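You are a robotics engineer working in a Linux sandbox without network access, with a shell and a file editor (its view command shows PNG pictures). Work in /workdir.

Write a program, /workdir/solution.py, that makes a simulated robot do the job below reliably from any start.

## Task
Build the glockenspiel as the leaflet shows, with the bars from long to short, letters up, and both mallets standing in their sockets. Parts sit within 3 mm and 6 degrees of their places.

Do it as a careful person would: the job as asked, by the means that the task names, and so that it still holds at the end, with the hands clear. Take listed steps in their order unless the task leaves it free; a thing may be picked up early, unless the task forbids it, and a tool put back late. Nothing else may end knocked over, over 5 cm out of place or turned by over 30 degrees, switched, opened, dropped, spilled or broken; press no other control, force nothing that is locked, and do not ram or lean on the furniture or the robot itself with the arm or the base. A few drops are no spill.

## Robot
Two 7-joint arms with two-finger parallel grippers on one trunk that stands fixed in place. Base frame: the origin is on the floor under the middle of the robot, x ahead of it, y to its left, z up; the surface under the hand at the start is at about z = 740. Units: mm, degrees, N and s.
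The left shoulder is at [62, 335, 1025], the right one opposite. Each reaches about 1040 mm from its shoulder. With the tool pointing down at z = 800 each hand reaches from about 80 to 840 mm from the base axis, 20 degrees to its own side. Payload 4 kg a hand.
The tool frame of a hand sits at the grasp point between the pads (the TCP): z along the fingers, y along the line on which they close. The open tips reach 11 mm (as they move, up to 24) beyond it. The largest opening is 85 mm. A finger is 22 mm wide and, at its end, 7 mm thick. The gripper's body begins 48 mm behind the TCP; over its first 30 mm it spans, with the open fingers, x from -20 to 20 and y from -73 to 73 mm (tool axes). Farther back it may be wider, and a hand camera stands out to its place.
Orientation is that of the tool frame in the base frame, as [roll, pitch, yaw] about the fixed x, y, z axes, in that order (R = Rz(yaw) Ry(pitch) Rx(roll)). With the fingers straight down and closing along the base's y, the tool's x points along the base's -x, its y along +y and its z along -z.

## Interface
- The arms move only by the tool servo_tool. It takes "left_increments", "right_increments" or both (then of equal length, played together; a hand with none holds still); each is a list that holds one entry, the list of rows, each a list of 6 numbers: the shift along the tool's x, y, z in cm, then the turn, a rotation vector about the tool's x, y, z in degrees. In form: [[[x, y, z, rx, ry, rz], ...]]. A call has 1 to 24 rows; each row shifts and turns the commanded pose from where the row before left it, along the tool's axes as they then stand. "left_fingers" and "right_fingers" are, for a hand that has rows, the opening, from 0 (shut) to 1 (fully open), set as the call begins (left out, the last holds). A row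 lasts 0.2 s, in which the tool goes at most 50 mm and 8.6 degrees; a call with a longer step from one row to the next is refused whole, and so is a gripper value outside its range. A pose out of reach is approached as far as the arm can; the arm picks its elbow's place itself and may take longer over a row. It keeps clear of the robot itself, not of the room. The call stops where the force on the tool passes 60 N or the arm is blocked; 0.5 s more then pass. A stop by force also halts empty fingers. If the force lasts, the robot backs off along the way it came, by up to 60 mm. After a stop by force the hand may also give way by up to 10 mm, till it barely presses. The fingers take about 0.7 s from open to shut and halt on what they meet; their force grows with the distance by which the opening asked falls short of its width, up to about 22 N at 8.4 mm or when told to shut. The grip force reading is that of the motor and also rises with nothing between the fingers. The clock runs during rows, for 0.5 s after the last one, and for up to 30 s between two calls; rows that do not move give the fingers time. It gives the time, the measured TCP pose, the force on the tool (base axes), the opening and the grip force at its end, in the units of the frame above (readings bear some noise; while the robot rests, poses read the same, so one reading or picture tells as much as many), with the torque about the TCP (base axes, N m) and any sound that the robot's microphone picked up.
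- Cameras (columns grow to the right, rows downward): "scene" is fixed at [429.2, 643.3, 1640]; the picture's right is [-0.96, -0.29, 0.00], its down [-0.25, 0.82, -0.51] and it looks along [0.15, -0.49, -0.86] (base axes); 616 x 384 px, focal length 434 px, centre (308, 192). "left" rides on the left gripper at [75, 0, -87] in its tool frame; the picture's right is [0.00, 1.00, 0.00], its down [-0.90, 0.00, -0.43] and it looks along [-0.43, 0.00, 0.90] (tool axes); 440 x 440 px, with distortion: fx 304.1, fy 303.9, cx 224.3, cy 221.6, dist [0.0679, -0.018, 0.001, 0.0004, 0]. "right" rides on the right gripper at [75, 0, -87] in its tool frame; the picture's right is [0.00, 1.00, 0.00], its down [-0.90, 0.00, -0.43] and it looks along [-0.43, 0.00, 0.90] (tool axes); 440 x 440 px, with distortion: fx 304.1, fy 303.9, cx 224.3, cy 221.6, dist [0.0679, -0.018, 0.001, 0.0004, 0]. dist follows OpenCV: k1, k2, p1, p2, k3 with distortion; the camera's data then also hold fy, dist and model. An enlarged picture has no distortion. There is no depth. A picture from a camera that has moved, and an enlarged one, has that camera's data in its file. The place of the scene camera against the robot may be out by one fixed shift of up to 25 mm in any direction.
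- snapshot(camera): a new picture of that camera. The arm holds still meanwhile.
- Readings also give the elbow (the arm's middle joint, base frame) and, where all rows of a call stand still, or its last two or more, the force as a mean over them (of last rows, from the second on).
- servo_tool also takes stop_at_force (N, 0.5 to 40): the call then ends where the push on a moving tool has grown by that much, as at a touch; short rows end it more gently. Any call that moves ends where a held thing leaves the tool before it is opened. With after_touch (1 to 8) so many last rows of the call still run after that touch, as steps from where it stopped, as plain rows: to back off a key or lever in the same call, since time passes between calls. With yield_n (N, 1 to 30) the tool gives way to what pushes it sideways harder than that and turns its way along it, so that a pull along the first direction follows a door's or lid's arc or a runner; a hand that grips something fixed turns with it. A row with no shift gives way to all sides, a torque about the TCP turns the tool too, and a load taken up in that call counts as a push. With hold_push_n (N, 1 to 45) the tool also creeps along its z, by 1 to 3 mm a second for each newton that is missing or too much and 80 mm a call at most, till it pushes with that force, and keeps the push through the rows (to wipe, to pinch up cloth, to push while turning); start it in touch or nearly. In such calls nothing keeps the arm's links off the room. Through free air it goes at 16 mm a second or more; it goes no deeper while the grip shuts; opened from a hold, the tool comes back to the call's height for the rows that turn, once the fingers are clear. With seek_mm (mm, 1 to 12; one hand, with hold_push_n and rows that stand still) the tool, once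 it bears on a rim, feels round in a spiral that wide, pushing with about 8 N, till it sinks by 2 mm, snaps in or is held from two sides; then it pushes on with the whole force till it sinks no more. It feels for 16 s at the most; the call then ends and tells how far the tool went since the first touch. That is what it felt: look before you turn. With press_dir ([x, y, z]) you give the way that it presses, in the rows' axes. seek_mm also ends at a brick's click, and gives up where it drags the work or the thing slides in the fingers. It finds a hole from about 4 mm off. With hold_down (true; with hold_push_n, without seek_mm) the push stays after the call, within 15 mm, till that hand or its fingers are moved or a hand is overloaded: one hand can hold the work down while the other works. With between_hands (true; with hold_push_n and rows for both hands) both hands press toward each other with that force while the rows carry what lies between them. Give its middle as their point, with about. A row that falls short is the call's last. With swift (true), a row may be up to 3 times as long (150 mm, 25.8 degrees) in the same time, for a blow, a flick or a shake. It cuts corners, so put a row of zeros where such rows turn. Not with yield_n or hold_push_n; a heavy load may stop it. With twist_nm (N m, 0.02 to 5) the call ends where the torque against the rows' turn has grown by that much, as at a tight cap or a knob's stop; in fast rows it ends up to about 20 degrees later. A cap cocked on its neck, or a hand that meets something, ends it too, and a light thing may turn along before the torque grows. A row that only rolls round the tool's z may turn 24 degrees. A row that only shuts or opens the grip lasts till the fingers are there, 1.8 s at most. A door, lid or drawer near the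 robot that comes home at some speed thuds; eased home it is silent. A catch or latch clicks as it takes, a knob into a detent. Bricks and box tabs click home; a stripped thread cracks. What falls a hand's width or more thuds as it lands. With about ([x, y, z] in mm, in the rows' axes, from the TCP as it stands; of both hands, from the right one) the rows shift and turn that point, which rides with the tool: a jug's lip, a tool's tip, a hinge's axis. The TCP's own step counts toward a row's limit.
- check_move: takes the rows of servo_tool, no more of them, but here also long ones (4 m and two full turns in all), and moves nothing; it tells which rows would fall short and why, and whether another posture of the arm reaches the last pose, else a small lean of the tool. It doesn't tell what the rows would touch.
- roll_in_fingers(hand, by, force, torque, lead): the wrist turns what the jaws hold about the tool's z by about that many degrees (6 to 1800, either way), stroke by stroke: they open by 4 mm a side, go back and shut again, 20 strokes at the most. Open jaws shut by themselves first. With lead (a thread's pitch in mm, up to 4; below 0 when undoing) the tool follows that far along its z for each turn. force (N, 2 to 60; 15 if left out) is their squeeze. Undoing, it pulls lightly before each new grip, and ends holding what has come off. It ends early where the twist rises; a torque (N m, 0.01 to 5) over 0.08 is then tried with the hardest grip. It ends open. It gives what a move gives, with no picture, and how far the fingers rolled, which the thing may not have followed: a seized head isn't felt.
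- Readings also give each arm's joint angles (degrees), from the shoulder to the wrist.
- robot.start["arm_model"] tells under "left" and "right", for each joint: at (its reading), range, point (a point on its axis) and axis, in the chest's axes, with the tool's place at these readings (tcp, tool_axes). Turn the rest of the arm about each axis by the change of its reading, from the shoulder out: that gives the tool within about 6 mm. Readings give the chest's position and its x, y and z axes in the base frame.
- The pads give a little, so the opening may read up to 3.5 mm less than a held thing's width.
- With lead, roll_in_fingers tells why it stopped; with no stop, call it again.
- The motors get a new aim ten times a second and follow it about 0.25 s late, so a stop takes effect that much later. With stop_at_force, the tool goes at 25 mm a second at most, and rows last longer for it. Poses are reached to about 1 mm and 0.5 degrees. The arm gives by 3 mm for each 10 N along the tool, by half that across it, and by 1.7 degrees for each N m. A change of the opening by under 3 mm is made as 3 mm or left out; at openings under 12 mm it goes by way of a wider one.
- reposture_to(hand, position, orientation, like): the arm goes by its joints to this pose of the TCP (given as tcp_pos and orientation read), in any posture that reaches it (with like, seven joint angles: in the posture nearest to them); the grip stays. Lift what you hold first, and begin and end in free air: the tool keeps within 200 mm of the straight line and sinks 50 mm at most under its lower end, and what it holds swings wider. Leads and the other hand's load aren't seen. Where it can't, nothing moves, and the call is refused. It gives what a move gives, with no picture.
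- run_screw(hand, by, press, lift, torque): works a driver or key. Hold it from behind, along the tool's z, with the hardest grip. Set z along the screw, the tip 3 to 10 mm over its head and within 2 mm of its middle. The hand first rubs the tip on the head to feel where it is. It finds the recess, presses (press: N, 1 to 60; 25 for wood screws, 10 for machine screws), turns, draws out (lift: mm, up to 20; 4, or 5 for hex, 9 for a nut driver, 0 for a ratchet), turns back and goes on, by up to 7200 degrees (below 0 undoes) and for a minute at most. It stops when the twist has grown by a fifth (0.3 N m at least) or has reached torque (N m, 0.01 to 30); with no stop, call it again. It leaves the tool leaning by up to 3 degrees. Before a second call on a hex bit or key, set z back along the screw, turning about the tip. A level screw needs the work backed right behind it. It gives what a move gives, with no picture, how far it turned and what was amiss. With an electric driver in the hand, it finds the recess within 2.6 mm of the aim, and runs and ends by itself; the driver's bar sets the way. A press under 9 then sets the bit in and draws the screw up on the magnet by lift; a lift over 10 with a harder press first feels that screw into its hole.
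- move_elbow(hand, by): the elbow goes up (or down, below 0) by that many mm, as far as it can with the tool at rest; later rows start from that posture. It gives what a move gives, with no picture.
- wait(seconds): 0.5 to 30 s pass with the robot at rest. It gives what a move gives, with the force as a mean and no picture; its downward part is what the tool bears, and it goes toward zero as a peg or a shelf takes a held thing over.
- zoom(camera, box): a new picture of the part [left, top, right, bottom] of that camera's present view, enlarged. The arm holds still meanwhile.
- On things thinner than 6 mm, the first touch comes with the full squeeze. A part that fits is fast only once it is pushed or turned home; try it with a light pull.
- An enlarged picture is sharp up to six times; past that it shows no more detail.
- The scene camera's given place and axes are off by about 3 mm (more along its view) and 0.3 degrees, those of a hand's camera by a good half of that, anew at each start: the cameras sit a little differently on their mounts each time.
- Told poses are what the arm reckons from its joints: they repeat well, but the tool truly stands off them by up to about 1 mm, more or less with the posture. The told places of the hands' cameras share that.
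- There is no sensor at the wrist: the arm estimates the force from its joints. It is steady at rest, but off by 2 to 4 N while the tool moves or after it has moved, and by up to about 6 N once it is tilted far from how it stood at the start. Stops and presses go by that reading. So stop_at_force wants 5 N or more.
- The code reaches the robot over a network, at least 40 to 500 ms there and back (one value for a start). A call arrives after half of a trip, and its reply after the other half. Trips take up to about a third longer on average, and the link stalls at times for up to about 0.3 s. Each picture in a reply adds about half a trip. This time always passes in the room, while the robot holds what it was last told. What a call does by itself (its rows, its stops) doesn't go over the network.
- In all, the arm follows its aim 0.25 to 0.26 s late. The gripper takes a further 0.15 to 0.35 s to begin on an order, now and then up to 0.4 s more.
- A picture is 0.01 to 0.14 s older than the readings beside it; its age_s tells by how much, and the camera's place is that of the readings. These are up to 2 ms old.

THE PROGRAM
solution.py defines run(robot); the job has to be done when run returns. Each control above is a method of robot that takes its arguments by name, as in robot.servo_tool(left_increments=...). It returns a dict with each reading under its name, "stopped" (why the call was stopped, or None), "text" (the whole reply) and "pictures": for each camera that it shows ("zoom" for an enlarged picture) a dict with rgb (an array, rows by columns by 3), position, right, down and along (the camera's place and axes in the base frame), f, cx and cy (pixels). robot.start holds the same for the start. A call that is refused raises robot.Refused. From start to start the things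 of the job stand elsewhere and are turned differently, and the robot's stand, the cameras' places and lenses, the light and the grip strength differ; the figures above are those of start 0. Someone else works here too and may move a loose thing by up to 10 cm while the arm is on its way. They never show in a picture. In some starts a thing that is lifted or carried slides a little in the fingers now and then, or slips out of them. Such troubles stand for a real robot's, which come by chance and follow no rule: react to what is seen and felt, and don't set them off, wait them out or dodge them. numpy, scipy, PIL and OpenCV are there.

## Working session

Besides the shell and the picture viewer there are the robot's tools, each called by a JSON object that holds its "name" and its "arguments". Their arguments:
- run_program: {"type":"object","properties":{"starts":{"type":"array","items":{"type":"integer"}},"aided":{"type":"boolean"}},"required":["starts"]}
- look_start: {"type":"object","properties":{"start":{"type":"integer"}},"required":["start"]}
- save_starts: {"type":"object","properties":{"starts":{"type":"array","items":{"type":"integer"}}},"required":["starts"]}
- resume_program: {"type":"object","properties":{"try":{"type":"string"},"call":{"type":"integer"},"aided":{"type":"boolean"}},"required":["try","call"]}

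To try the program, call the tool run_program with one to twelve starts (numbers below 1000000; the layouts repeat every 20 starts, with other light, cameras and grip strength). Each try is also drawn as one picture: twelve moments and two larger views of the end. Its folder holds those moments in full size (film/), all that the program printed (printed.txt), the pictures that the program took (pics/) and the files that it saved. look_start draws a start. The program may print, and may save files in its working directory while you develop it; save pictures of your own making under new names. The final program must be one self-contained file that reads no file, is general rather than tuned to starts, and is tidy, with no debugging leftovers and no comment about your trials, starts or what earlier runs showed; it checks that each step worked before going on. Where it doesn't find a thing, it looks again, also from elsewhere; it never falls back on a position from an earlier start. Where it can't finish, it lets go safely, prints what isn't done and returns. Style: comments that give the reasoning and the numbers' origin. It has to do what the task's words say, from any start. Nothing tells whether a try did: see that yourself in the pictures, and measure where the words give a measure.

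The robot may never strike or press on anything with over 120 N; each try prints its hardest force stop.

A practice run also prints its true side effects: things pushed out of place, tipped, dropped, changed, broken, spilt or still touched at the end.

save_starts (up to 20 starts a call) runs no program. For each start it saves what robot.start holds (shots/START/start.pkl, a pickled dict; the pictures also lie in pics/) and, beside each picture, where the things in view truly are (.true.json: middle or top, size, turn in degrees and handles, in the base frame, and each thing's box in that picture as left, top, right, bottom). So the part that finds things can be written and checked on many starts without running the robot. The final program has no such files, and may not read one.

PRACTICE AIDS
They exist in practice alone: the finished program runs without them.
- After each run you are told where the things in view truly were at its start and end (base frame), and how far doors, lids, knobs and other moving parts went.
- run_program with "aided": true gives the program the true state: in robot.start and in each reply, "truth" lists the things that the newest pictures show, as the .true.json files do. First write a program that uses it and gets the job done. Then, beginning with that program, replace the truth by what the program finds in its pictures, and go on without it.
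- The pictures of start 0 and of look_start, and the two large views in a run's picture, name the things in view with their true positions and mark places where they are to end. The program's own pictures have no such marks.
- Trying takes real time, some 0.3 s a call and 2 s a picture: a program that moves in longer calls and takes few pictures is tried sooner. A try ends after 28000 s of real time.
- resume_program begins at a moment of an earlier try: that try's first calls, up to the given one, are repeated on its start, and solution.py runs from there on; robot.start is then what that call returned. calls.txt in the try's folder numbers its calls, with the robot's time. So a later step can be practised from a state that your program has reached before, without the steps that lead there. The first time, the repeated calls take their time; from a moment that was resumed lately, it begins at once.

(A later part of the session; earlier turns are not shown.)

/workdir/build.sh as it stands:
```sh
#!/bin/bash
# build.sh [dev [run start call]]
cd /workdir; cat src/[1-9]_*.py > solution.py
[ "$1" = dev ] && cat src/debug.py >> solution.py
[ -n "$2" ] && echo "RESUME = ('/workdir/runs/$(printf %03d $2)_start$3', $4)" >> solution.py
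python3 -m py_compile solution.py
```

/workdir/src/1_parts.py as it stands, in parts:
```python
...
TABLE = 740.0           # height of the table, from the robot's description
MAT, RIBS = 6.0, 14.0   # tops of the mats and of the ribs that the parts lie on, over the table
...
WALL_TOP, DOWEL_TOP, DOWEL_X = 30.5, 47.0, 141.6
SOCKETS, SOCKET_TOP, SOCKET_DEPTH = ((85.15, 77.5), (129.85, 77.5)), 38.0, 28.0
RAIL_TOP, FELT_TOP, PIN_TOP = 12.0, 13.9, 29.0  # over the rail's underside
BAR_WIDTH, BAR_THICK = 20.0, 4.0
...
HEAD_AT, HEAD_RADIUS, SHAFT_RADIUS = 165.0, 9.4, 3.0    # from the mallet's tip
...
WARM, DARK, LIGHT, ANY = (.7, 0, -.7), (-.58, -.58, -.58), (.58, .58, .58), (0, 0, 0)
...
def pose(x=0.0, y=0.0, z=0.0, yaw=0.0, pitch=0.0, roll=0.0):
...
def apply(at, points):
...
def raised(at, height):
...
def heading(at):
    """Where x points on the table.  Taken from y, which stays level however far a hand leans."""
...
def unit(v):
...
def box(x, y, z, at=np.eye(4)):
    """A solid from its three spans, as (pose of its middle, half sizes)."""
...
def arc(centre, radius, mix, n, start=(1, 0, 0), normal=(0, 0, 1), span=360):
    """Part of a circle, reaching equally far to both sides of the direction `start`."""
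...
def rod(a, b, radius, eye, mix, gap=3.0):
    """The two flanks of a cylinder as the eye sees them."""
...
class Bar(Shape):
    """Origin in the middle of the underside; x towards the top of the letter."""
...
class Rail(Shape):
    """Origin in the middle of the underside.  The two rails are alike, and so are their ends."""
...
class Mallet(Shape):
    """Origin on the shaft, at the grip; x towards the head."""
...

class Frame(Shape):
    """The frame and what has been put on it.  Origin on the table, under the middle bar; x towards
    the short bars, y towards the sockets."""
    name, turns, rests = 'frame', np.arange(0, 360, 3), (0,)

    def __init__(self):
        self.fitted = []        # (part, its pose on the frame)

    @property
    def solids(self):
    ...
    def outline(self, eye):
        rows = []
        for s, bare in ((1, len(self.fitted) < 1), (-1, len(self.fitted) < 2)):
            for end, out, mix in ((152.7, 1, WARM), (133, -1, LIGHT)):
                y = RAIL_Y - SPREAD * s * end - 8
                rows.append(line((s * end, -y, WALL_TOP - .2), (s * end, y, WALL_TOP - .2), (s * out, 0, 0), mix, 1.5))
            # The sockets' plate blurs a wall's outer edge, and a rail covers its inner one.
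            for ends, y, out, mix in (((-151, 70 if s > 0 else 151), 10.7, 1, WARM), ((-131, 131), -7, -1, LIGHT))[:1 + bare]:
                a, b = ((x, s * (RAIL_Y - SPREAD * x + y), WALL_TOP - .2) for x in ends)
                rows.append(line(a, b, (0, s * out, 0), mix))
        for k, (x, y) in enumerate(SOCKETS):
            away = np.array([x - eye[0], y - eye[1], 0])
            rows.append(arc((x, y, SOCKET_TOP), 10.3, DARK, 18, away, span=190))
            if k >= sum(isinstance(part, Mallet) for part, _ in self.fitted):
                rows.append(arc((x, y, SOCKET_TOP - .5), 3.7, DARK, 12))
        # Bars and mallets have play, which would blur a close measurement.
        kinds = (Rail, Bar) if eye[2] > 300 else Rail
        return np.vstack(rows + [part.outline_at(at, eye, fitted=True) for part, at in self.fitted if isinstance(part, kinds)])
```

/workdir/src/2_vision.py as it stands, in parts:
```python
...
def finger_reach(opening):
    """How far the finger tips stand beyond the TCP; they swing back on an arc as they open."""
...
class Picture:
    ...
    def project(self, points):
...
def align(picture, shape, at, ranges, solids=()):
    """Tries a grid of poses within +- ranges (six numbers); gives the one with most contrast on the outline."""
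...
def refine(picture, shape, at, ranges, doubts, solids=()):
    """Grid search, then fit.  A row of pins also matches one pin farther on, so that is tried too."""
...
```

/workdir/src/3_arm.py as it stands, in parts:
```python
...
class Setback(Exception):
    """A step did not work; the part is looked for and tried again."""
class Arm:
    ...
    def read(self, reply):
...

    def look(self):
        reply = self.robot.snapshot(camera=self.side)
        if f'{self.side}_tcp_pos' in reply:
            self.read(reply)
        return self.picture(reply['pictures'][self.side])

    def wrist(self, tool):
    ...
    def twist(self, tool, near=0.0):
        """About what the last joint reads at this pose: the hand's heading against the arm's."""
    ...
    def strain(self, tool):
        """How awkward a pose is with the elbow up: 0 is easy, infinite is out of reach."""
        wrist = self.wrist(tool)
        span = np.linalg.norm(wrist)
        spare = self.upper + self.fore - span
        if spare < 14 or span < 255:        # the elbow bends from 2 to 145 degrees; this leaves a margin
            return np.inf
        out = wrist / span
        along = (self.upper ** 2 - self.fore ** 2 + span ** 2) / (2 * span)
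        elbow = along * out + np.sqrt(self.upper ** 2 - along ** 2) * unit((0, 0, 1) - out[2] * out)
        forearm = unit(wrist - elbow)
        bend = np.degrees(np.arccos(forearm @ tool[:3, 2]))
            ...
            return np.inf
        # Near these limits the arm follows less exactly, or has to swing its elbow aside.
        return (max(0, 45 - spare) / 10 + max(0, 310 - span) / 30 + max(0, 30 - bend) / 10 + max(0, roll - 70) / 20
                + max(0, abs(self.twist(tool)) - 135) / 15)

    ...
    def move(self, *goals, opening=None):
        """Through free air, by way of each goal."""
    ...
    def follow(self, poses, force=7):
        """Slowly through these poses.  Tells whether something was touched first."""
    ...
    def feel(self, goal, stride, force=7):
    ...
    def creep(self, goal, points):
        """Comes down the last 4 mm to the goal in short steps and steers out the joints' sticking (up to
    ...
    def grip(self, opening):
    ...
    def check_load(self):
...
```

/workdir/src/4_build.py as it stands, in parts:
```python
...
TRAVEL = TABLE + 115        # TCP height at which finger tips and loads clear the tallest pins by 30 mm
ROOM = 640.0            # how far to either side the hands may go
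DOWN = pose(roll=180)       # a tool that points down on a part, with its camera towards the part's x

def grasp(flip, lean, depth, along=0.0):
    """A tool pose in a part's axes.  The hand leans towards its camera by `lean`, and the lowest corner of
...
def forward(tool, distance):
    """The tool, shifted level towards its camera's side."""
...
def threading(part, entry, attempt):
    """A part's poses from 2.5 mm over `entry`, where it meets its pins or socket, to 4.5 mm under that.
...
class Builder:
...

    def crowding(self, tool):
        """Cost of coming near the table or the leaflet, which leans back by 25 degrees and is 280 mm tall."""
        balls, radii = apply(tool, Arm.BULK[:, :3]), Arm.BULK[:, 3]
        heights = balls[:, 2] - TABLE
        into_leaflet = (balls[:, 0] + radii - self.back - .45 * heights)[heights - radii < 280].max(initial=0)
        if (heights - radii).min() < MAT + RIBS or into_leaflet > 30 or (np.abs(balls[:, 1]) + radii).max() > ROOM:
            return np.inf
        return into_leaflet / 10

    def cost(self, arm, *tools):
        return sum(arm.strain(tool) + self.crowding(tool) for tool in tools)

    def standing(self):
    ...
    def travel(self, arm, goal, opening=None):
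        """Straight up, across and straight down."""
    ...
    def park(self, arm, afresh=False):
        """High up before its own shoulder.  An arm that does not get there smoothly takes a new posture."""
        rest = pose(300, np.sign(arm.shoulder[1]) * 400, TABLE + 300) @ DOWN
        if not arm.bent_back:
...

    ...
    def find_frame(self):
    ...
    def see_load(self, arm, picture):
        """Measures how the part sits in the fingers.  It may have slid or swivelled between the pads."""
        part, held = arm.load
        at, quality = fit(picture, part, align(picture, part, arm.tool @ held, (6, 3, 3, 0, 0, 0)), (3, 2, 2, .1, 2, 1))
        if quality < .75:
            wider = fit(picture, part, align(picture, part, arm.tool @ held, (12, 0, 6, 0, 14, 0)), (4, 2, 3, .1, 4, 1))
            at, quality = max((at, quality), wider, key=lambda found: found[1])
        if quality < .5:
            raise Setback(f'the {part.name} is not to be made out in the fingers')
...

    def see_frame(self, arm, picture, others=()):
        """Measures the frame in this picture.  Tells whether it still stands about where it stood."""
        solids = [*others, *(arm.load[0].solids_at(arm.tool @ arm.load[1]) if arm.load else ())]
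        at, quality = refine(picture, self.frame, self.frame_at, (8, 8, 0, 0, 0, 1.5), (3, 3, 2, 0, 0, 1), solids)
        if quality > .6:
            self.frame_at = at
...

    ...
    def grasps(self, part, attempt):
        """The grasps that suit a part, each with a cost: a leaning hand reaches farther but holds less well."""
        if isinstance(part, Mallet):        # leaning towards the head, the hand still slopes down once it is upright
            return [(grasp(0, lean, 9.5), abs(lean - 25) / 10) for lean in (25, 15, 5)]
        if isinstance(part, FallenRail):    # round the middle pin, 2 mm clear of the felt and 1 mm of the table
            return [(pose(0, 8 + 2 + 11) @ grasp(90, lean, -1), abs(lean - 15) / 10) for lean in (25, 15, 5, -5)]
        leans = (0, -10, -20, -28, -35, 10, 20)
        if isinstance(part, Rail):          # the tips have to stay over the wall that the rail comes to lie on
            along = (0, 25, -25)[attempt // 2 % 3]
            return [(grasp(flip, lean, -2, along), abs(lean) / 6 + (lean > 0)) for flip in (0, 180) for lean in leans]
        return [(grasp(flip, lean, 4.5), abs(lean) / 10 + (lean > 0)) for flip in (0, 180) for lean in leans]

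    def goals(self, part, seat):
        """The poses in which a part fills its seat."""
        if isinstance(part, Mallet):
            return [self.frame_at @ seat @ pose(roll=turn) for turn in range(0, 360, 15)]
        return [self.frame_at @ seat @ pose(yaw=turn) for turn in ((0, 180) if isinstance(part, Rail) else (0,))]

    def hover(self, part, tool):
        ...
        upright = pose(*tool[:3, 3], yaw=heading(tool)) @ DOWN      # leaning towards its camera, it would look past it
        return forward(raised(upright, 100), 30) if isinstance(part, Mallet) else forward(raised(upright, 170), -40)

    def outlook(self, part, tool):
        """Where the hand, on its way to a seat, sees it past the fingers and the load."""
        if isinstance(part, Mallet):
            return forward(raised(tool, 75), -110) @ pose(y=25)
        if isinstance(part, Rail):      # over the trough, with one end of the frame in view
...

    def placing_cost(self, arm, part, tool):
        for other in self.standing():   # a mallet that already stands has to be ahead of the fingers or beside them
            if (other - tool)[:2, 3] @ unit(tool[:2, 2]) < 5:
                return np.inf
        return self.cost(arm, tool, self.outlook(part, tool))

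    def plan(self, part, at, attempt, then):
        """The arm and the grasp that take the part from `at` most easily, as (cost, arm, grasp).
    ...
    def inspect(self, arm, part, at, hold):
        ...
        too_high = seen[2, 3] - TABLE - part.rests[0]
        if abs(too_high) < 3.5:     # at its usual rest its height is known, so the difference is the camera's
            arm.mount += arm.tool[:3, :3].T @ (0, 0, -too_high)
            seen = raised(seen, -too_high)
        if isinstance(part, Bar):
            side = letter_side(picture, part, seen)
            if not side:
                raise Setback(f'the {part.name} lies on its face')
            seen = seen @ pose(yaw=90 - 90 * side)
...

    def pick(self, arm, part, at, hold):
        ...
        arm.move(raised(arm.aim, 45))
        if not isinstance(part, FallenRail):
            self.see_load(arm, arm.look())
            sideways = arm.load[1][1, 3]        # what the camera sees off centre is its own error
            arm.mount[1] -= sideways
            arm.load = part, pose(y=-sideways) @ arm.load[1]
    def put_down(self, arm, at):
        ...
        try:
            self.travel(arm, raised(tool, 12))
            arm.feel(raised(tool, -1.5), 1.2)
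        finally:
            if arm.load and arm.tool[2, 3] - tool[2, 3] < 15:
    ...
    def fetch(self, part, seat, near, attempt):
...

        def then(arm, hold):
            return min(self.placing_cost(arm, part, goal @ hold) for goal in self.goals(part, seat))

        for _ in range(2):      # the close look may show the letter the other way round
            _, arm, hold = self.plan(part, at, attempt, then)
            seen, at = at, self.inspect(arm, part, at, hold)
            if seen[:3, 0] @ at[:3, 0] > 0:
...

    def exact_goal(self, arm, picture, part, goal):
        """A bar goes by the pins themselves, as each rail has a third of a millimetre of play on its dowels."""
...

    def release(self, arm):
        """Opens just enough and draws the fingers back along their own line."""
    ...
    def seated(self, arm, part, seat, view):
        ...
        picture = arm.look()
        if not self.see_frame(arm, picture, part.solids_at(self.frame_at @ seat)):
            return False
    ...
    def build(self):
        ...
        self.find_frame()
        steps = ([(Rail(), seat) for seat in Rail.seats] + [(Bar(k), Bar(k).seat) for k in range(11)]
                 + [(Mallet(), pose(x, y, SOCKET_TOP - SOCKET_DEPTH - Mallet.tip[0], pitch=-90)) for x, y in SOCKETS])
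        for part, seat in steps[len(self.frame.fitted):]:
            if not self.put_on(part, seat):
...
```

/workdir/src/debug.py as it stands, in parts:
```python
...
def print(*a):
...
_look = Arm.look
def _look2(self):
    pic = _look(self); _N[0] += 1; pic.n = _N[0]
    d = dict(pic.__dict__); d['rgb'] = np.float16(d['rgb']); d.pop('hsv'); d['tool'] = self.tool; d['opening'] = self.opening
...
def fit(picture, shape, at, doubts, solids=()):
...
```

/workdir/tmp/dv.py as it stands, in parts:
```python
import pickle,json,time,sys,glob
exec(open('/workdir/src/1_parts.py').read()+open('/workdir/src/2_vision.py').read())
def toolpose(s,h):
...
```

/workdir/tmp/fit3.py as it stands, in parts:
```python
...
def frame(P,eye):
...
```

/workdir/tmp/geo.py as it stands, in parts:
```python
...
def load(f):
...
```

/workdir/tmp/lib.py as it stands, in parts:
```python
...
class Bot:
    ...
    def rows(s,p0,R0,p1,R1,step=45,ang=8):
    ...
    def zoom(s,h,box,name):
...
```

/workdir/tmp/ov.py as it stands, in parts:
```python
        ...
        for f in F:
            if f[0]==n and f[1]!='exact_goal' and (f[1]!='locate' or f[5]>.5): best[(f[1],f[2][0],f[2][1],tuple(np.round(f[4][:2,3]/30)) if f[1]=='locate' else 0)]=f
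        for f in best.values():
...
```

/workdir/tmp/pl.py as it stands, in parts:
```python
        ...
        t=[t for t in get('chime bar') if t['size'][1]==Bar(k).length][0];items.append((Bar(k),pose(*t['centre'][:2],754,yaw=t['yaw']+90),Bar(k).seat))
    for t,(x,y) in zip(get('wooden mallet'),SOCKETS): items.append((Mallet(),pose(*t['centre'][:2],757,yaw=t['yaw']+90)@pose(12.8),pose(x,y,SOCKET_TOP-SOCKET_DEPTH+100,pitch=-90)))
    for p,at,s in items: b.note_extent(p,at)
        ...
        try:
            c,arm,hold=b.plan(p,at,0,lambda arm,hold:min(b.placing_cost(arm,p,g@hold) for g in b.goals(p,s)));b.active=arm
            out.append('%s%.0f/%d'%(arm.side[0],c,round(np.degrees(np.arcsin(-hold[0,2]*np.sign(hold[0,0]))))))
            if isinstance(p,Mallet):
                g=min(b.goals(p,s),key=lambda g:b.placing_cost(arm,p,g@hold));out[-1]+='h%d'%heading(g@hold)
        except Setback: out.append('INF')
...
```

View /workdir/tmp/a.png

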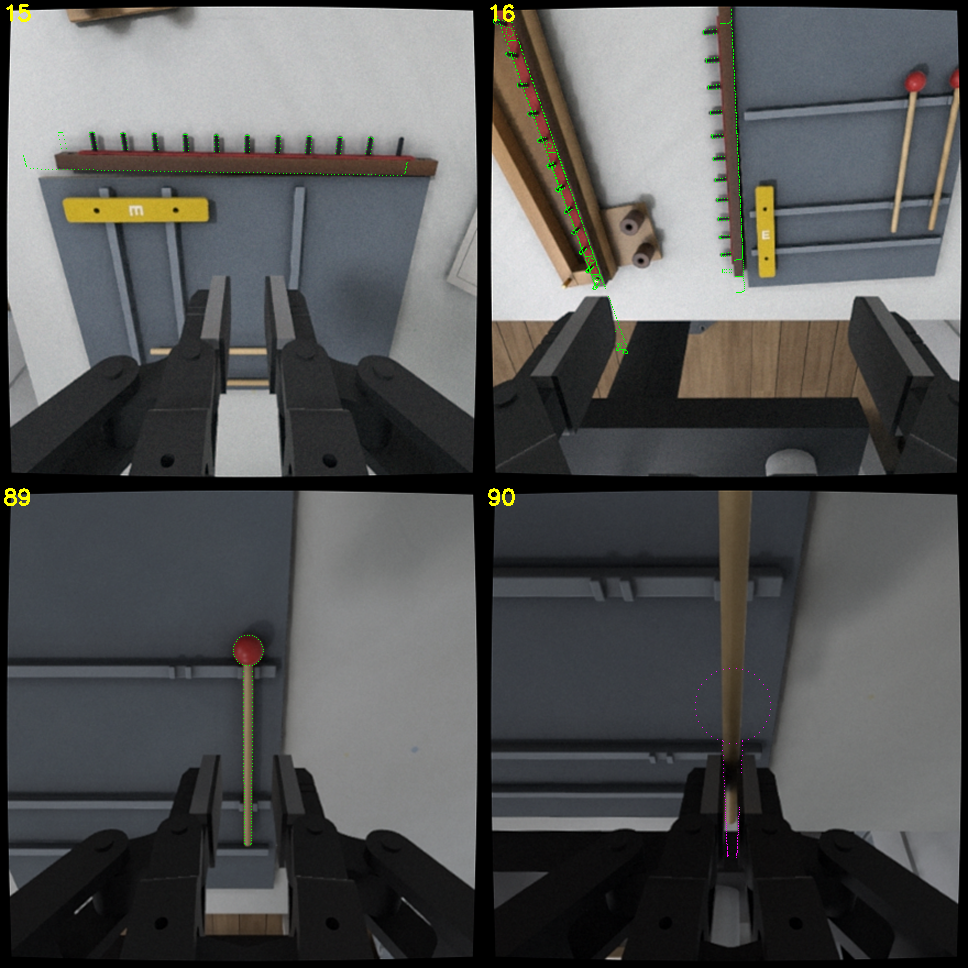

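```bash
cd /workdir && grep -B6 -m2 'left arm fell short' runs/013_start14/log.txt | grep -v ' fit ' | cut -c1-210; grep -h 'move l' runs/013_start3/log.txt | awk 'NR%12==1' | cut -c1-200; python3 - <<'E'
import pickle
s=pickle.load(open('shots/0/start.pkl','rb'));m=s['arm_model']
for h in m: print(h,m[h]['range'],m[h]['at'],m[h]['point'],m[h]['axis'])
E
```

```text
  319 look 35 left [639.3 331.1 1045.0|179.8 0.0 0.1] 13.9
  319 >> survey   
  322 servo 138 move l 7 [478.8 330.7 1044.7|179.7 0.0 0.1] lag [-0.72 -0.70 0.92 -0.30 0.00 -0.10] w 13.9 F [1.0, 1.0, 1.3] q [-1, 15, 0, 88, 0, 76, 0] ey 336  
  322 look 36 left [478.8 330.7 1044.7|179.7 0.0 0.1] 13.9
  322 >> survey   
  329 servo 140 move l 24 [221.2 -270.7 1018.7|179.9 -23.7 0.1] lag [11.20 -29.30 5.18 -0.06 -1.30 -0.09] w 13.9 F [0.0, 1.0, -1.1] q [80, 44, -15, 51, 34, 86, -93] ey 41  
  329 PRINT the left arm fell short of a pose: out of reach
  329 >> put_down left 
  333 servo 141 move l 14 [437.1 -150.7 934.3|179.8 -11.2 -89.7] lag [-0.41 -0.38 -0.82 -0.20 0.17 0.01] w 13.9 F [-0.8, -0.4, -0.3] q [25, 48, -48, 69, 31, 66, 19] ey 202  
  336 servo 142 move l 14 [636.1 -40.4 810.8|-179.8 0.9 -172.3] lag [-0.58 0.55 -4.32 0.19 -0.07 -0.18] w 13.9 F [-3.8, 1.7, 7.0] q [19, 72, -55, 40, 52, 82, 120] ey 207  
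  336 PRINT the left arm fell short of a pose: out of reach
  134 servo 53 move l 10 [584.9 365.1 837.7|-179.7 0.3 -0.5] lag [-0.94 -0.87 0.90 0.30 -0.30 -0.18] w 33.6 F [1.0, 2.9, 0.6] q [-12, 42, -14, 85, 12, 53, -5] ey 393  
  182 servo 86 move l 13 [510.8 169.1 854.6|179.9 0.2 -86.7] lag [-0.12 -0.29 0.40 -0.10 -0.33 0.04] w 20.0 F [-1.1, 3.4, -0.6] q [-2, 40, -36, 94, 28, 54, 42] ey 350  
  229 servo 123 move l 1 [549.6 -18.9 850.1|180.0 0.0 -0.7] lag [-0.15 -0.64 0.32 0.00 0.11 0.09] w 60.0 F [0.3, 0.6, -0.5] q [28, 50, -14, 66, 12, 64, -42] ey 180  
  319 servo 178 move l 1 [425.3 464.6 805.2|180.0 0.1 -0.7] lag [1.29 -0.04 0.35 0.00 -0.10 0.10] w 34.0 F [-0.3, 1.6, 0.8] q [-27, 32, -9, 115, 9, 32, 12] ey 438  
  368 servo 210 move l 13 [607.3 77.7 841.0|180.0 -0.4 179.8] lag [0.05 -0.13 0.61 0.00 0.11 -0.27] w 20.0 F [0.9, 2.6, 0.2] q [3, 60, -52, 65, 45, 74, 128] ey 318  
  411 servo 244 move l 1 [608.0 101.7 849.6|179.9 -0.2 179.1] lag [0.18 -0.24 0.64 -0.10 -0.08 0.15] w 60.8 F [-1.2, -0.1, -1.0] q [0, 59, -53, 67, 45, 73, 130] ey 338  
  454 servo 272 move l 3 [424.2 414.3 838.7|-179.9 0.0 -0.7] lag [0.45 0.33 -0.15 0.10 0.00 0.13] w 33.6 F [-0.7, 0.9, 1.6] q [-24, 27, -14, 116, 11, 37, 2] ey 414  
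  494 servo 297 move l 2 [578.6 150.9 827.3|-179.9 0.0 179.4] lag [-0.31 -0.70 0.13 0.10 0.07 -0.00] w 20.0 F [-0.1, 1.8, -0.7] q [-10, 61, -63, 80, 56, 72, 123] ey 407  
  555 servo 332 move l 20 [299.6 399.8 1040.7|-179.7 -0.2 -42.8] lag [-0.16 0.42 -0.70 0.30 0.20 -0.01] w 59.6 F [0.5, 0.9, -0.8] q [-84, -12, -53, 113, -10, 74, 76] ey 237  
left [[-175.0, 175.0], [-126.0, 126.0], [-175.0, 175.0], [2.0, 145.0], [-175.0, 175.0], [-117.0, 117.0], [-175.0, 175.0]] [22.38, 18.88, 45.86, 84.95, -13.56, 81.84, -156.08] [[60.0, 330.0, -128.4], [62.0, 335.0, 0.0], [127.4, 314.9, 199.1], [192.7, 283.3, 396.6], [383.7, 360.9, 365.7], [479.7, 403.2, 350.8], [479.9, 403.1, 183.3]] [[0.0, 0.0, -1.0], [0.3807, 0.9247, 0.0], [0.2992, -0.1232, 0.9462], [-0.3627, 0.9025, 0.2322], [0.9055, 0.4002, -0.1412], [-0.4042, 0.9147, 0.0001], [0.0007, 0.0005, -1.0]]
right [[-175.0, 175.0], [-126.0, 126.0], [-175.0, 175.0], [2.0, 145.0], [-175.0, 175.0], [-117.0, 117.0], [-175.0, 175.0]] [22.23, 23.3, -16.53, 76.45, 6.55, 81.13, 141.46] [[60.0, -330.0, -128.4], [62.0, -335.0, 0.0], [141.5, -309.4, 193.2], [214.7, -272.9, 387.2], [372.0, -139.7, 355.9], [453.8, -74.4, 339.6], [453.9, -74.2, 172.2]] [[0.0, 0.0, 1.0], [-0.3784, 0.9257, 0.0], [-0.3662, -0.1497, -0.9184], [-0.6046, 0.7886, 0.1125], [-0.7735, -0.6149, 0.1535], [-0.6223, 0.7828, -0.0002], [-0.0007, -0.0002, 1.0]]
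```

```bash
cd /workdir
python3 - <<'E'
import re
def sub(path, old, new, count=1):
    s=open(path).read(); assert s.count(old)>=1, (path, old); open(path,'w').write(s.replace(old,new) if count==0 else s.replace(old,new,count))
P='src/1_parts.py'
sub(P,"38.0, 28.0\n","38.0, 31.0\n")
sub(P,"""class Frame(Shape):
""","""class Tip(Shape):
    \"\"\"The foot of an upright mallet.  Origin where it meets the top of the socket.\"\"\"
    name, solids = 'tip', [box((-3, 3), (-3, 3), (1, 60))]

    def outline(self, eye):
        return np.vstack([arc((0, 0, .6), SHAFT_RADIUS - .1, LIGHT, 16, eye * (1, 1, 0), span=150),
                          rod((0, 0, 1), (0, 0, 12), SHAFT_RADIUS, eye, LIGHT, 1.0)])

    def solids_at(self, at):
        return []


class Socket(Shape):
    \"\"\"Origin in the middle of its top.  It is darker than all that is round it, and its hole darker still.\"\"\"
    name = 'socket'

    def outline(self, eye):
        return np.vstack([arc((0, 0, 0), SOCKET_RADIUS, DARK, 24, -eye * (1, 1, 0), span=190), arc((0, 0, -.5), 3.7, DARK, 12),
                          rod((0, 0, -1), (0, 0, -13), SOCKET_RADIUS, eye, DARK, 2.0)])


class Frame(Shape):
""")
sub(P,"RAIL_TOP, FELT_TOP, PIN_TOP =","SOCKET_RADIUS = 10.3\nRAIL_TOP, FELT_TOP, PIN_TOP =")
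sub(P,"arc((x, y, SOCKET_TOP), 10.3, DARK","arc((x, y, SOCKET_TOP), SOCKET_RADIUS, DARK")
sub(P,"""        for k, (x, y) in enumerate(SOCKETS):
            away = np.array([x - eye[0], y - eye[1], 0])
            rows.append(arc((x, y, SOCKET_TOP), SOCKET_RADIUS, DARK, 18, away, span=190))
            if k >= sum(isinstance(part, Mallet) for part, _ in self.fitted):
                rows.append(arc((x, y, SOCKET_TOP - .5), 3.7, DARK, 12))
""","""        for x, y in SOCKETS:
            away = np.array([x - eye[0], y - eye[1], 0])
            rows.append(arc((x, y, SOCKET_TOP), SOCKET_RADIUS, DARK, 18, away, span=190))
            if not any(np.allclose(at[:2, 3], (x, y)) for _, at in self.fitted):
                rows.append(arc((x, y, SOCKET_TOP - .5), 3.7, DARK, 12))
""")
A='src/3_arm.py'
sub(A,"""    def look(self):
        reply = self.robot.snapshot(camera=self.side)
        if f'{self.side}_tcp_pos' in reply:
            self.read(reply)
        return self.picture(reply['pictures'][self.side])
""","""    def look(self, around=None):
        \"\"\"A picture from this hand; or only the 80 pixels around a given one, enlarged.\"\"\"
        if around is None:
            reply = self.robot.snapshot(camera=self.side)
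        else:
            u, v = (int(c) for c in np.clip(around, 40, 399))
            reply = self.robot.zoom(camera=self.side, box=[u - 40, v - 40, u + 40, v + 40])
        if f'{self.side}_tcp_pos' in reply:
            self.read(reply)
        return self.picture(reply['pictures'][self.side if around is None else 'zoom'])
""")
sub(A,"""        return (max(0, 45 - spare) / 10 + max(0, 310 - span) / 30 + max(0, 30 - bend) / 10 + max(0, roll - 70) / 20
                + max(0, abs(self.twist(tool)) - 135) / 15)""","""        return (max(0, 45 - spare) / 10 + max(0, 310 - span) / 30 + max(0, 30 - bend) / 10 + max(0, roll - 70) / 20
                + max(0, abs(self.twist(tool)) - 135) / 15 + max(0, 60 - elbow[:2] @ unit(out[:2])) / 30)""")
D='src/debug.py'
sub(D,"def _look2(self):\n    pic = _look(self);","def _look2(self, around=None):\n    pic = _look(self, around);")

B='src/4_build.py'
sub(B,"""    def crowding(self, tool):
        \"\"\"Cost of coming near the table or the leaflet, which leans back by 25 degrees and is 280 mm tall.\"\"\"
        balls, radii = apply(tool, Arm.BULK[:, :3]), Arm.BULK[:, 3]
        heights = balls[:, 2] - TABLE
        into_leaflet = (balls[:, 0] + radii - self.back - .45 * heights)[heights - radii < 280].max(initial=0)
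        if (heights - radii).min() < MAT + RIBS or into_leaflet > 30 or (np.abs(balls[:, 1]) + radii).max() > ROOM:
            return np.inf
        return into_leaflet / 10

    def cost(self, arm, *tools):
        return sum(arm.strain(tool) + self.crowding(tool) for tool in tools)
""","""    def crowding(self, arm, tool):
        \"\"\"Cost of coming near what is round the work.  The leaflet leans back by 25 degrees and is 280 mm tall.\"\"\"
        balls, radii = apply(tool, Arm.BULK[:, :3]), Arm.BULK[:, 3]
        ahead, outwards, heights = balls[:, 0], balls[:, 1] * np.sign(arm.shoulder[1]), balls[:, 2] - TABLE
        into_leaflet = (ahead + radii - self.back - .45 * heights)[heights - radii < 280].max(initial=0)
        clear = ((heights - radii > MAT + RIBS) & (ahead - radii > TRUNK)
                 & (outwards + radii < ROOM) & (outwards - radii > -ACROSS)).all()
        return into_leaflet / 10 if clear and into_leaflet < 30 else np.inf

    def cost(self, arm, *tools):
        return sum(arm.strain(tool) + self.crowding(arm, tool) for tool in tools)
""")
sub(B,"ROOM = 640.0            # how far to either side the hands may go\n","""# A hand keeps this far ahead of the trunk's axis, and goes no farther than this to its own side,
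# where furniture may stand, or to the other, where the other hand is parked.
TRUNK, ROOM, ACROSS = 160.0, 640.0, 340.0
""")
sub(B,"rest = pose(300, np.sign(arm.shoulder[1]) * 400, TABLE + 300) @ DOWN","rest = pose(470, np.sign(arm.shoulder[1]) * 460, TABLE + 260) @ DOWN")
sub(B,"""        at, quality = fit(picture, part, align(picture, part, arm.tool @ held, (6, 3, 3, 0, 0, 0)), (3, 2, 2, .1, 2, 1))
        if quality < .75:
            wider = fit(picture, part, align(picture, part, arm.tool @ held, (12, 0, 6, 0, 14, 0)), (4, 2, 3, .1, 4, 1))
            at, quality = max((at, quality), wider, key=lambda found: found[1])
""","""        # A mallet's slope hardly shows from this side, so the one at which it was taken counts for more.
        doubts = (3, .5, 2, 0, .15, .1) if isinstance(part, Mallet) else (3, 2, 2, .1, 2, 1)
        at, quality = fit(picture, part, align(picture, part, arm.tool @ held, (6, doubts[1] * 1.5, 3, 0, 0, 0)), doubts)
        if quality < .75:
            wider = fit(picture, part, align(picture, part, arm.tool @ held, (12, 0, 6, 0, 14, 0)), (4, 2, 3, .1, 4, 1))
            if wider[1] > quality + .15:
                at, quality = wider
""")
sub(B,"""    def see_frame(self, arm, picture, others=()):
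        \"\"\"Measures the frame in this picture.  Tells whether it still stands about where it stood.\"\"\"
        solids = [*others, *(arm.load[0].solids_at(arm.tool @ arm.load[1]) if arm.load else ())]
        at, quality = refine(picture, self.frame, self.frame_at, (8, 8, 0, 0, 0, 1.5), (3, 3, 2, 0, 0, 1), solids)
""","""    def see_frame(self, picture, solids, height_known=False):
        \"\"\"Measures the frame in this picture.  Tells whether it still stands about where it stood.\"\"\"
        start = self.frame_at if height_known else raised(self.frame_at, TABLE - self.frame_at[2, 3])
        at, quality = refine(picture, self.frame, start, (8, 8, 0, 0, 0, 1.5), (3, 3, 0 if height_known else 2, 0, 0, 1), solids)
""")
sub(B,"""        if isinstance(part, Mallet):        # leaning towards the head, the hand still slopes down once it is upright
            return [(grasp(0, lean, 9.5), abs(lean - 25) / 10) for lean in (25, 15, 5)]
        if isinstance(part, FallenRail):    # round the middle pin, 2 mm clear of the felt and 1 mm of the table
            return [(pose(0, 8 + 2 + 11) @ grasp(90, lean, -1), abs(lean - 15) / 10) for lean in (25, 15, 5, -5)]
        leans = (0, -10, -20, -28, -35, 10, 20)
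        if isinstance(part, Rail):          # the tips have to stay over the wall that the rail comes to lie on
            along = (0, 25, -25)[attempt // 2 % 3]
            return [(grasp(flip, lean, -2, along), abs(lean) / 6 + (lean > 0)) for flip in (0, 180) for lean in leans]
""","""        along = (0, -25, 25)[attempt // 2 % 3]      # a rib may be in the way of the fingers
        if isinstance(part, Mallet):        # leaning towards the head, the hand still slopes down once it is upright
            return [(grasp(0, lean, 9.5, along), abs(lean - 25) / 10) for lean in (25, 15, 5)]
        if isinstance(part, FallenRail):    # round the middle pin, 2 mm clear of the felt and 1 mm of the table
            return [(grasp(90, lean, -1, 8 + 2 + 11 + lean / 6), abs(lean - 10) / 10) for lean in (20, 10, 0)]
        leans = (0, -10, -20, -28, -35, 10, 20)
        if isinstance(part, Rail):          # the tips have to stay over the wall that the rail comes to lie on
            return [(grasp(flip, lean, -2, along), abs(lean) / 6 + (lean > 0)) for flip in (0, 180) for lean in leans]
""")
sub(B,"""    def goals(self, part, seat):
        \"\"\"The poses in which a part fills its seat.\"\"\"
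        if isinstance(part, Mallet):
            return [self.frame_at @ seat @ pose(roll=turn) for turn in range(0, 360, 15)]
        return [self.frame_at @ seat @ pose(yaw=turn) for turn in ((0, 180) if isinstance(part, Rail) else (0,))]
""","""    def placing(self, arm, part, seat, hold):
        \"\"\"The easiest of the turns with which a part, held like this, goes onto its seat, as (cost, turn).\"\"\"
        if isinstance(part, Mallet):
            turns = [(0, pose(roll=angle)) for angle in range(0, 360, 15)]
        elif isinstance(part, Rail):
            turns = [(0, pose(yaw=angle)) for angle in (0, 180)]
        else:       # each degree of roll gains 5 mm of reach; at 7 the holes still have half their play
            turns = [(abs(angle) / 2, pose(roll=angle)) for angle in (0, 4, -4, 7, -7)]
        options = [(np.inf, None)]
        for cost, turn in turns:
            tool = self.frame_at @ seat @ turn @ hold
            # A mallet that already stands has to be ahead of the fingers or beside them.
            if all((other - tool)[:2, 3] @ unit(tool[:2, 2]) > 5 for other in self.standing()):
                options.append((cost + self.cost(arm, tool, self.outlook(part, tool)), turn))
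        return min(options, key=lambda option: option[0])
""")
sub(B,"return forward(raised(upright, 100), 30) if","return forward(raised(upright, 100), 5) if")
sub(B,"return forward(raised(tool, 75), -110) @ pose(y=25)","return forward(raised(tool, 70), -90) @ pose(y=30, pitch=-20)")
sub(B,"""    def placing_cost(self, arm, part, tool):
        for other in self.standing():   # a mallet that already stands has to be ahead of the fingers or beside them
            if (other - tool)[:2, 3] @ unit(tool[:2, 2]) < 5:
                return np.inf
        return self.cost(arm, tool, self.outlook(part, tool))

""","")
sub(B,"""        if abs(too_high) < 3.5:     # at its usual rest its height is known, so the difference is the camera's
            arm.mount += arm.tool[:3, :3].T @ (0, 0, -too_high)
            seen = raised(seen, -too_high)
""","""        if abs(too_high) < 3.5:     # at its usual rest its height is known
            if isinstance(part, Mallet):    # too slim to show its distance well
                seen, _ = fit(picture, part, raised(seen, -too_high), (4, 4, 0, 0, 0, 2))
            else:                           # the difference is the camera's
                arm.mount += arm.tool[:3, :3].T @ (0, 0, -too_high)
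                seen = raised(seen, -too_high)
""")
sub(B,"""        if not isinstance(part, FallenRail):
            self.see_load(arm, arm.look())
            sideways =""","""        if not isinstance(part, FallenRail):
            self.see_load(arm, arm.look())
        if isinstance(part, (Rail, Bar)):
            sideways =""")
sub(B,"""            self.travel(arm, raised(tool, 12))
            arm.feel(raised(tool, -1.5), 1.2)
""","""            self.travel(arm, raised(tool, 32))
            arm.feel(raised(tool, 8), 4) or arm.feel(raised(tool, -1.5), 1.2)
""")
sub(B,"""        def then(arm, hold):
            return min(self.placing_cost(arm, part, goal @ hold) for goal in self.goals(part, seat))

""","")
sub(B,"self.plan(part, at, attempt, then)\n            seen, at","self.plan(part, at, attempt, lambda arm, hold: self.placing(arm, part, seat, hold)[0])\n            seen, at")
s=open(B).read()
a=s.index("    def exact_goal("); b=s.index("    def release(")
s=s[:a]+'''    def exact_seat(self, picture, part, seat, solids):
        """A bar goes by the pins themselves, as each rail has a third of a millimetre of play on its dowels."""
        if not isinstance(part, Bar):
            return self.frame_at @ seat
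        pins = []
        for rail, place in self.frame.fitted[:2]:
            at, _ = fit(picture, rail, self.frame_at @ place, (.3, .3, .05, 0, 0, .06), solids + self.frame.solids_at(self.frame_at))
            pins.append(apply(at, (Rail.pins[part.index], 0, FELT_TOP)))
        x, y, _ = pins[0] - pins[1]
        return pose(*np.mean(pins, 0), yaw=np.degrees(np.arctan2(y, x)))

    def thread(self, arm, goal, attempt):
        """Lowers the held part over its pins or into its socket.  Tells whether it got far enough down."""
        part, held = arm.load
        hold = np.linalg.inv(held)
        # Heights over the seat: where the part meets its pins or socket, how far down it is sent, how far it has to get.
        if isinstance(part, Mallet):
            points, entry, end, needed = part.tip[None], SOCKET_DEPTH, -6, 8
        elif isinstance(part, Rail):        # a rail that is let go before it is down may jam aslant
            points, entry, end, needed = part.holes, DOWEL_TOP - WALL_TOP, -3.5, 3
        else:       # the bars lie 4.5 mm apart, so the finger tips have to stay over the neighbour's top
            corners = apply(goal @ hold, [(x, y, finger_reach(BAR_WIDTH)) for x in (-11, 11) for y in (-17, 17)])
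            under = goal[2, 3] - corners[:, 2].min()
            points, entry = part.holes, PIN_TOP - FELT_TOP
            end, needed = under + BAR_THICK + .5 if part.index else .5, entry - 3
        way = [at @ hold for at in threading(part, raised(goal, entry), attempt)]
        arm.move(*([raised(way[0], 28)] if arm.aim[2, 3] > way[0][2, 3] + 15 else []), raised(way[0], 7))
        trim = arm.creep(way[0], apply(held, points[:1] if isinstance(part, Rail) else points))
        if not arm.follow([trim @ tool for tool in way[1:]], 9):
            arm.feel(trim @ raised(goal, end) @ hold, 1.2, 9)
        arm.check_load()
        at = arm.tool @ held if isinstance(part, Mallet) else self.see_load(arm, arm.look())
        error = apply(at, points) - apply(goal, points)
        return (error[:, 2] < needed).all() and np.linalg.norm(error[:, :2], axis=1).max() < 3

    def tip_miss(self, arm, goal):
        """How far the socket's middle is from the mallet's foot, or None if they are not seen together.
        Between the fingers both show, and once they touch they are at one height, so one view is enough."""
        top = pose(*apply(goal, Mallet.tip + (SOCKET_DEPTH, 0, 0)))
        picture = arm.look(around=arm.look().project(top[:3, 3]))
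        tip, tip_quality = refine(picture, Tip(), top, (6, 6, 0, 0, 0, 0), (2, 2, 0, 0, 0, 0))
        socket, quality = refine(picture, Socket(), top, (6, 6, 0, 0, 0, 0), (2, 2, 0, 0, 0, 0), [(tip @ Tip.solids[0][0], Tip.solids[0][1])])
        return (socket - tip)[:3, 3] if min(tip_quality, quality) > .4 else None

    def insert(self, arm, part, seat, attempt):
        """Carries the part to its seat and threads it on.  Tells whether it went on; if not, it is still held."""
        hold = np.linalg.inv(arm.load[1])
        cost, turn = self.placing(arm, part, seat, hold)
        if np.isinf(cost):
            raise Setback(f'the {part.name} cannot be put on as it is held')
        self.travel(arm, self.outlook(part, self.frame_at @ seat @ turn @ hold))
        picture = arm.look()
        solids = part.solids_at(self.see_load(arm, picture))
        if not self.see_frame(picture, solids):
            self.find_frame()
            return False
        goal = self.exact_seat(picture, part, seat, solids) @ turn
        down = self.thread(arm, goal, attempt)
        if isinstance(part, Mallet):
            for _ in range(3):
                miss = self.tip_miss(arm, goal)
                if down or miss is None:
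                    break
                shift = (apply(goal, part.tip) - miss - apply(arm.tool @ arm.load[1], part.tip)) * (1, 1, 0)
                arm.load = part, np.linalg.inv(arm.tool) @ pose(*shift) @ arm.tool @ arm.load[1]
                arm.move(raised(arm.aim, 8))
                down = self.thread(arm, goal, attempt)
        if not down:
            arm.move(raised(arm.aim, 45))
        return down

'''+s[b:]
s=s.replace("if not self.see_frame(arm, picture, part.solids_at(self.frame_at @ seat)):","if not self.see_frame(picture, part.solids_at(self.frame_at @ seat), height_known=True):")
s=s.replace("""        steps = ([(Rail(), seat) for seat in Rail.seats] + [(Bar(k), Bar(k).seat) for k in range(11)]
                 + [(Mallet(), pose(x, y, SOCKET_TOP - SOCKET_DEPTH - Mallet.tip[0], pitch=-90)) for x, y in SOCKETS])
""","""        # The mallets lie on the right.  The socket that is farther from there comes first, to stay out of the way.
        sockets = sorted((pose(x, y, SOCKET_TOP - SOCKET_DEPTH - Mallet.tip[0], pitch=-90) for x, y in SOCKETS),
                         key=lambda seat: -np.linalg.norm((self.frame_at @ seat)[:2, 3] - (400, -400)))
        steps = ([(Rail(), seat) for seat in Rail.seats] + [(Bar(k), Bar(k).seat) for k in range(11)]
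                 + [(Mallet(), seat) for seat in sockets])
""")
open(B,'w').write(s)
s=open('tmp/pl.py').read()
s=s.replace("min(b.placing_cost(arm,p,g@hold) for g in b.goals(p,s))","b.placing(arm,p,s,hold)[0]")
s=s.replace("""            if isinstance(p,Mallet):
                g=min(b.goals(p,s),key=lambda g:b.placing_cost(arm,p,g@hold));out[-1]+='h%d'%heading(g@hold)""","""            turn=b.placing(arm,p,s,hold)[1]
            if isinstance(p,Mallet): out[-1]+='h%d'%heading(b.frame_at@s@turn@hold)
            elif abs(turn[2,1])>.01: out[-1]+='R%.0f'%np.degrees(np.arcsin(turn[2,1]))""")
s=s.replace("zip(get('wooden mallet'),SOCKETS)","zip(get('wooden mallet'),sorted(SOCKETS,key=lambda p:-np.linalg.norm(apply(b.frame_at,(*p,0))[:2]-(400,-400))))")
open('tmp/pl.py','w').write(s)
E
sed -i "s/f\[1\]!='exact_goal'/f[1]!='exact_seat'/" tmp/ov.py
./build.sh dev && python3 tmp/pl.py $(seq 0 19); grep STATE runs/013_start12/log.txt | sed -n '26,29p'
```

```text
0 -40 r0/0 r0/0 l0/0 l0/0 l0/0 l0/0 l0/0 l0/0 l0/0 l0/0 l0/0 l2/0R-4 l5/-10R-7 r1/25h-25 r0/25h79
1 -24 r0/0 r0/0 l0/0 l0/0 r0/0 r0/0 l0/0 l0/0 l0/0 r2/-10 l4/0R-7 l6/20R-7 r4/-35 r0/25h-39 r0/25h-54
2 103 r0/0 r0/0 l4/10 l2/0 l0/0 l0/0 l0/0 l0/0 l0/0 l0/0 l1/0 l1/0 l1/0 r0/25h117 r0/25h117
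3 90 r0/0 r0/0 l2/0 l2/0 l0/0 l2/0 l2/0 l3/0 l3/0 l4/0 l3/0 l4/0 l4/0 r0/25h119 r0/25h119
4 4 r0/0 r0/0 l1/0 l0/0 r0/0 r0/0 l2/0 l2/10 r3/-28 r1/-10 l8/10R-7 l7/20R-7 r6/-35 r1/25h79 r1/25h-41
5 55 r0/0 r0/0 l5/0 l6/0 l0/0 r2/-10 l4/0 l3/0 l5/0 l6/0 l5/0 l5/0 l4/0 r1/25h115 r0/25h115
6 14 r0/0 r0/0 l2/0 l2/0 l0/0 l1/0 l0/0 l1/0 l0/0 l1/0 l0/0 l1/0 l0/0 r1/25h-16 r0/25h-16
7 -36 r1/0 r0/0 l0/0 l0/0 r1/0 r0/0 l0/0 l0/0 l0/0 l0/0 l0/0 l2/0 l4/0R-7 r0/25h98 r0/25h98
8 77 r0/0 r0/0 l3/0 l3/0 l0/0 l4/0 l3/0 l3/0 l4/0 l5/0 l4/0 l4/0 l6/0 r1/25h122 r0/25h122
9 179 r1/0 r1/0 l0/0 r0/0 l0/0 r0/0 l0/0 l2/10 l0/0 r0/0 l0/0 l2/10 l0/0 r0/25h119 r0/25h103
10 96 r1/0 r0/0 l4/10 r0/0 l0/0 r0/0 l0/0 l1/0 l0/0 r0/0 l1/0 l2/0 l1/0 r0/25h126 r0/25h110
11 120 r0/0 r0/0 l0/0 l1/0 l0/0 r1/0 l0/0 l1/0 l0/0 l1/0 l0/0 l1/0 l0/0 r0/25h134 r0/25h134
12 -2 r0/0 r0/0 l1/0 l1/0 r1/0 r0/0 l0/0 l1/0 l0/0 r0/0 l1/0 l2/10 r2/-20 r0/25h102 r0/25h102
13 -121 r2/0 r1/0 l0/0 r0/0 l0/0 r0/0 l1/0 l2/10 l0/0 r1/0 l1/0 l2/10 l0/0 r0/25h89 r0/25h89
14 -169 r2/-10 r2/-10 l5/-20R4 l5/-10R4 l4/-35 l2/-10 l0/0 l0/0 l0/0 l0/0 l0/0 l0/0 l0/0 r2/15h-64 r1/15h-64
15 -180 r0/0 r0/0 l2/-10 l1/0 l1/0 l0/0 l0/0 l0/0 l0/0 l0/0 l0/0 l0/0 l0/0 r0/25h-60 r0/25h-60
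16 -154 r0/0 r0/0 l0/0 l1/0 l0/0 l0/0 l0/0 l1/0 l0/0 r0/0 l0/0 l1/0 l0/0 r0/25h-64 r0/25h-64
17 1 l0/0 r1/0 l0/0 l1/0 l0/0 r0/0 l0/0 l1/0 l0/0 l2/0 l0/0 l1/0 l0/0 r1/25h-14 r0/25h106
18 -180 r1/0 r0/0 l0/0 r0/0 l0/0 r0/0 l0/0 l1/0 l0/0 r0/0 l0/0 l1/0 l0/0 r0/25h104 r0/25h104
19 151 r0/0 r0/0 INF r3/0 r1/0 r0/0 l1/0 l0/0 l0/0 l0/0 l0/0 l0/0 l0/0 r0/25h-59 r0/25h105
  477 STATE 285 put_on
  501 STATE 295 insert
  517 STATE 308 put_on
  536 STATE 316 insert
```

```bash
cd /workdir && grep -A8 '^19' tmp/lay.txt | head -5 | cut -c1-700; ./build.sh dev 13 12 308; sed -n '307,310p' runs/013_start12/calls.txt | cut -c1-150
```

```text
19 [420.5, 186.7, 1079.7] [496.5, -221.6, 1028.7] [ 240.3  660.8 1374.9] (384, 616, 3) 489.5 304.1 304.1
    glockenspiel frame [575.0, -79.0, 763.0] [306.0, 143.0, 47.0] 151.0 0 [740.0, 787.0]
    pin rail [594.0, -324.0, 768.0] [306.0, 14.0, 29.0] 5.0 0 [754.0, 783.0]
    pin rail [533.0, -391.0, 768.0] [306.0, 14.0, 29.0] -2.0 0 [754.0, 783.0]
    long red chime bar [650.0, 218.0, 756.0] [20.0, 130.0, 4.0] -89.0 0 [754.0, 758.0]
307 517.1 s servo_tool
308 517.4 s snapshot
309 527.8 s servo_tool
310 528.1 s snapshot
```

{"name": "resume_program", "arguments": {"try": "013_start12", "call": 308}}

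```text
start 12: the program ran to its end; ended at 800 s after 137 calls; force stops 0; side effects: none; picture: runs/014_start12/film.png
truly, at the start (base frame, mm): glockenspiel frame middle [501.0, -58.0, 763.0], turned -2.0 degrees; pin rail middle [516.0, -313.0, 768.0], turned 3.0 degrees; pin rail middle [519.0, -363.0, 768.0], turned 3.0 degrees; long red chime bar middle [570.0, 260.0, 756.0], turned -93.0 degrees; long orange chime bar middle [406.0, 268.0, 756.0], turned -93.0 degrees; long yellow chime bar middle [431.0, -265.0, 756.0], turned -87.0 degrees; long green chime bar middle [401.0, 169.0, 756.0], turned -93.0 degrees; teal chime bar middle [575.0, 360.0, 756.0], turned -93.0 degrees; blue chime bar middle [411.0, 368.0, 756.0], turned -93.0 degrees; purple chime bar middle [565.0, 160.0, 756.0], turned -93.0 degrees; short red chime bar middle [404.0, 219.0, 756.0], turned -93.0 degrees; short orange chime bar middle [573.0, 310.0, 756.0], turned -93.0 degrees; short yellow chime bar middle [409.0, 318.0, 756.0], turned -93.0 degrees; short green chime bar middle [568.0, 210.0, 756.0], turned -93.0 degrees; wooden mallet middle [519.0, -415.0, 757.0], turned -87.0 degrees; wooden mallet middle [522.0, -460.0, 757.0], turned -87.0 degrees
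truly, at the end (base frame, mm): glockenspiel frame middle [510.0, -40.0, 763.0], turned 0.0 degrees; pin rail middle [510.0, -33.0, 784.0], turned -3.0 degrees; pin rail middle [510.0, -91.0, 784.0], turned 3.0 degrees; long red chime bar middle [387.0, -62.0, 786.0], turned 0.0 degrees; long orange chime bar middle [412.0, -62.0, 786.0], turned 0.0 degrees; purple chime bar middle [534.0, -63.0, 786.0], turned 0.0 degrees; short red chime bar middle [558.0, -62.0, 786.0], turned 0.0 degrees; short orange chime bar middle [583.0, -62.0, 786.0], turned 0.0 degrees; short yellow chime bar middle [607.0, -63.0, 786.0], turned 0.0 degrees; short green chime bar middle [632.0, -63.0, 786.0], turned 0.0 degrees; wooden mallet middle [542.0, 4.0, 788.0], turned 45.0 degrees; wooden mallet middle [643.0, 15.0, 834.0], turned 36.0 degrees; rail and mallet board middle [518.0, -360.0, 748.0], turned -87.0 degrees; chime bar board middle [488.0, 264.0, 747.0], turned -93.0 degrees; closet door middle [377.0, -766.0, 1056.0], slid to 880.0 (shut 0.0, open 880.0)
truly, parts that move: closet door slides from 0 (shut) to 880 (open) mm: 880 at the start, 880 to 880 on the way, 880 at the end
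the right arm fell short of a pose: out of reach
the right arm fell short of a pose: out of reach
the mallet no longer lies where it was seen
the mallet no longer lies where it was seen
the mallet no longer lies where it was seen
the mallet no longer lies where it was seen
the right arm fell short of a pose: out of reach
the right arm fell short of a pose: out of reach
Not put on: mallet, mallet
```

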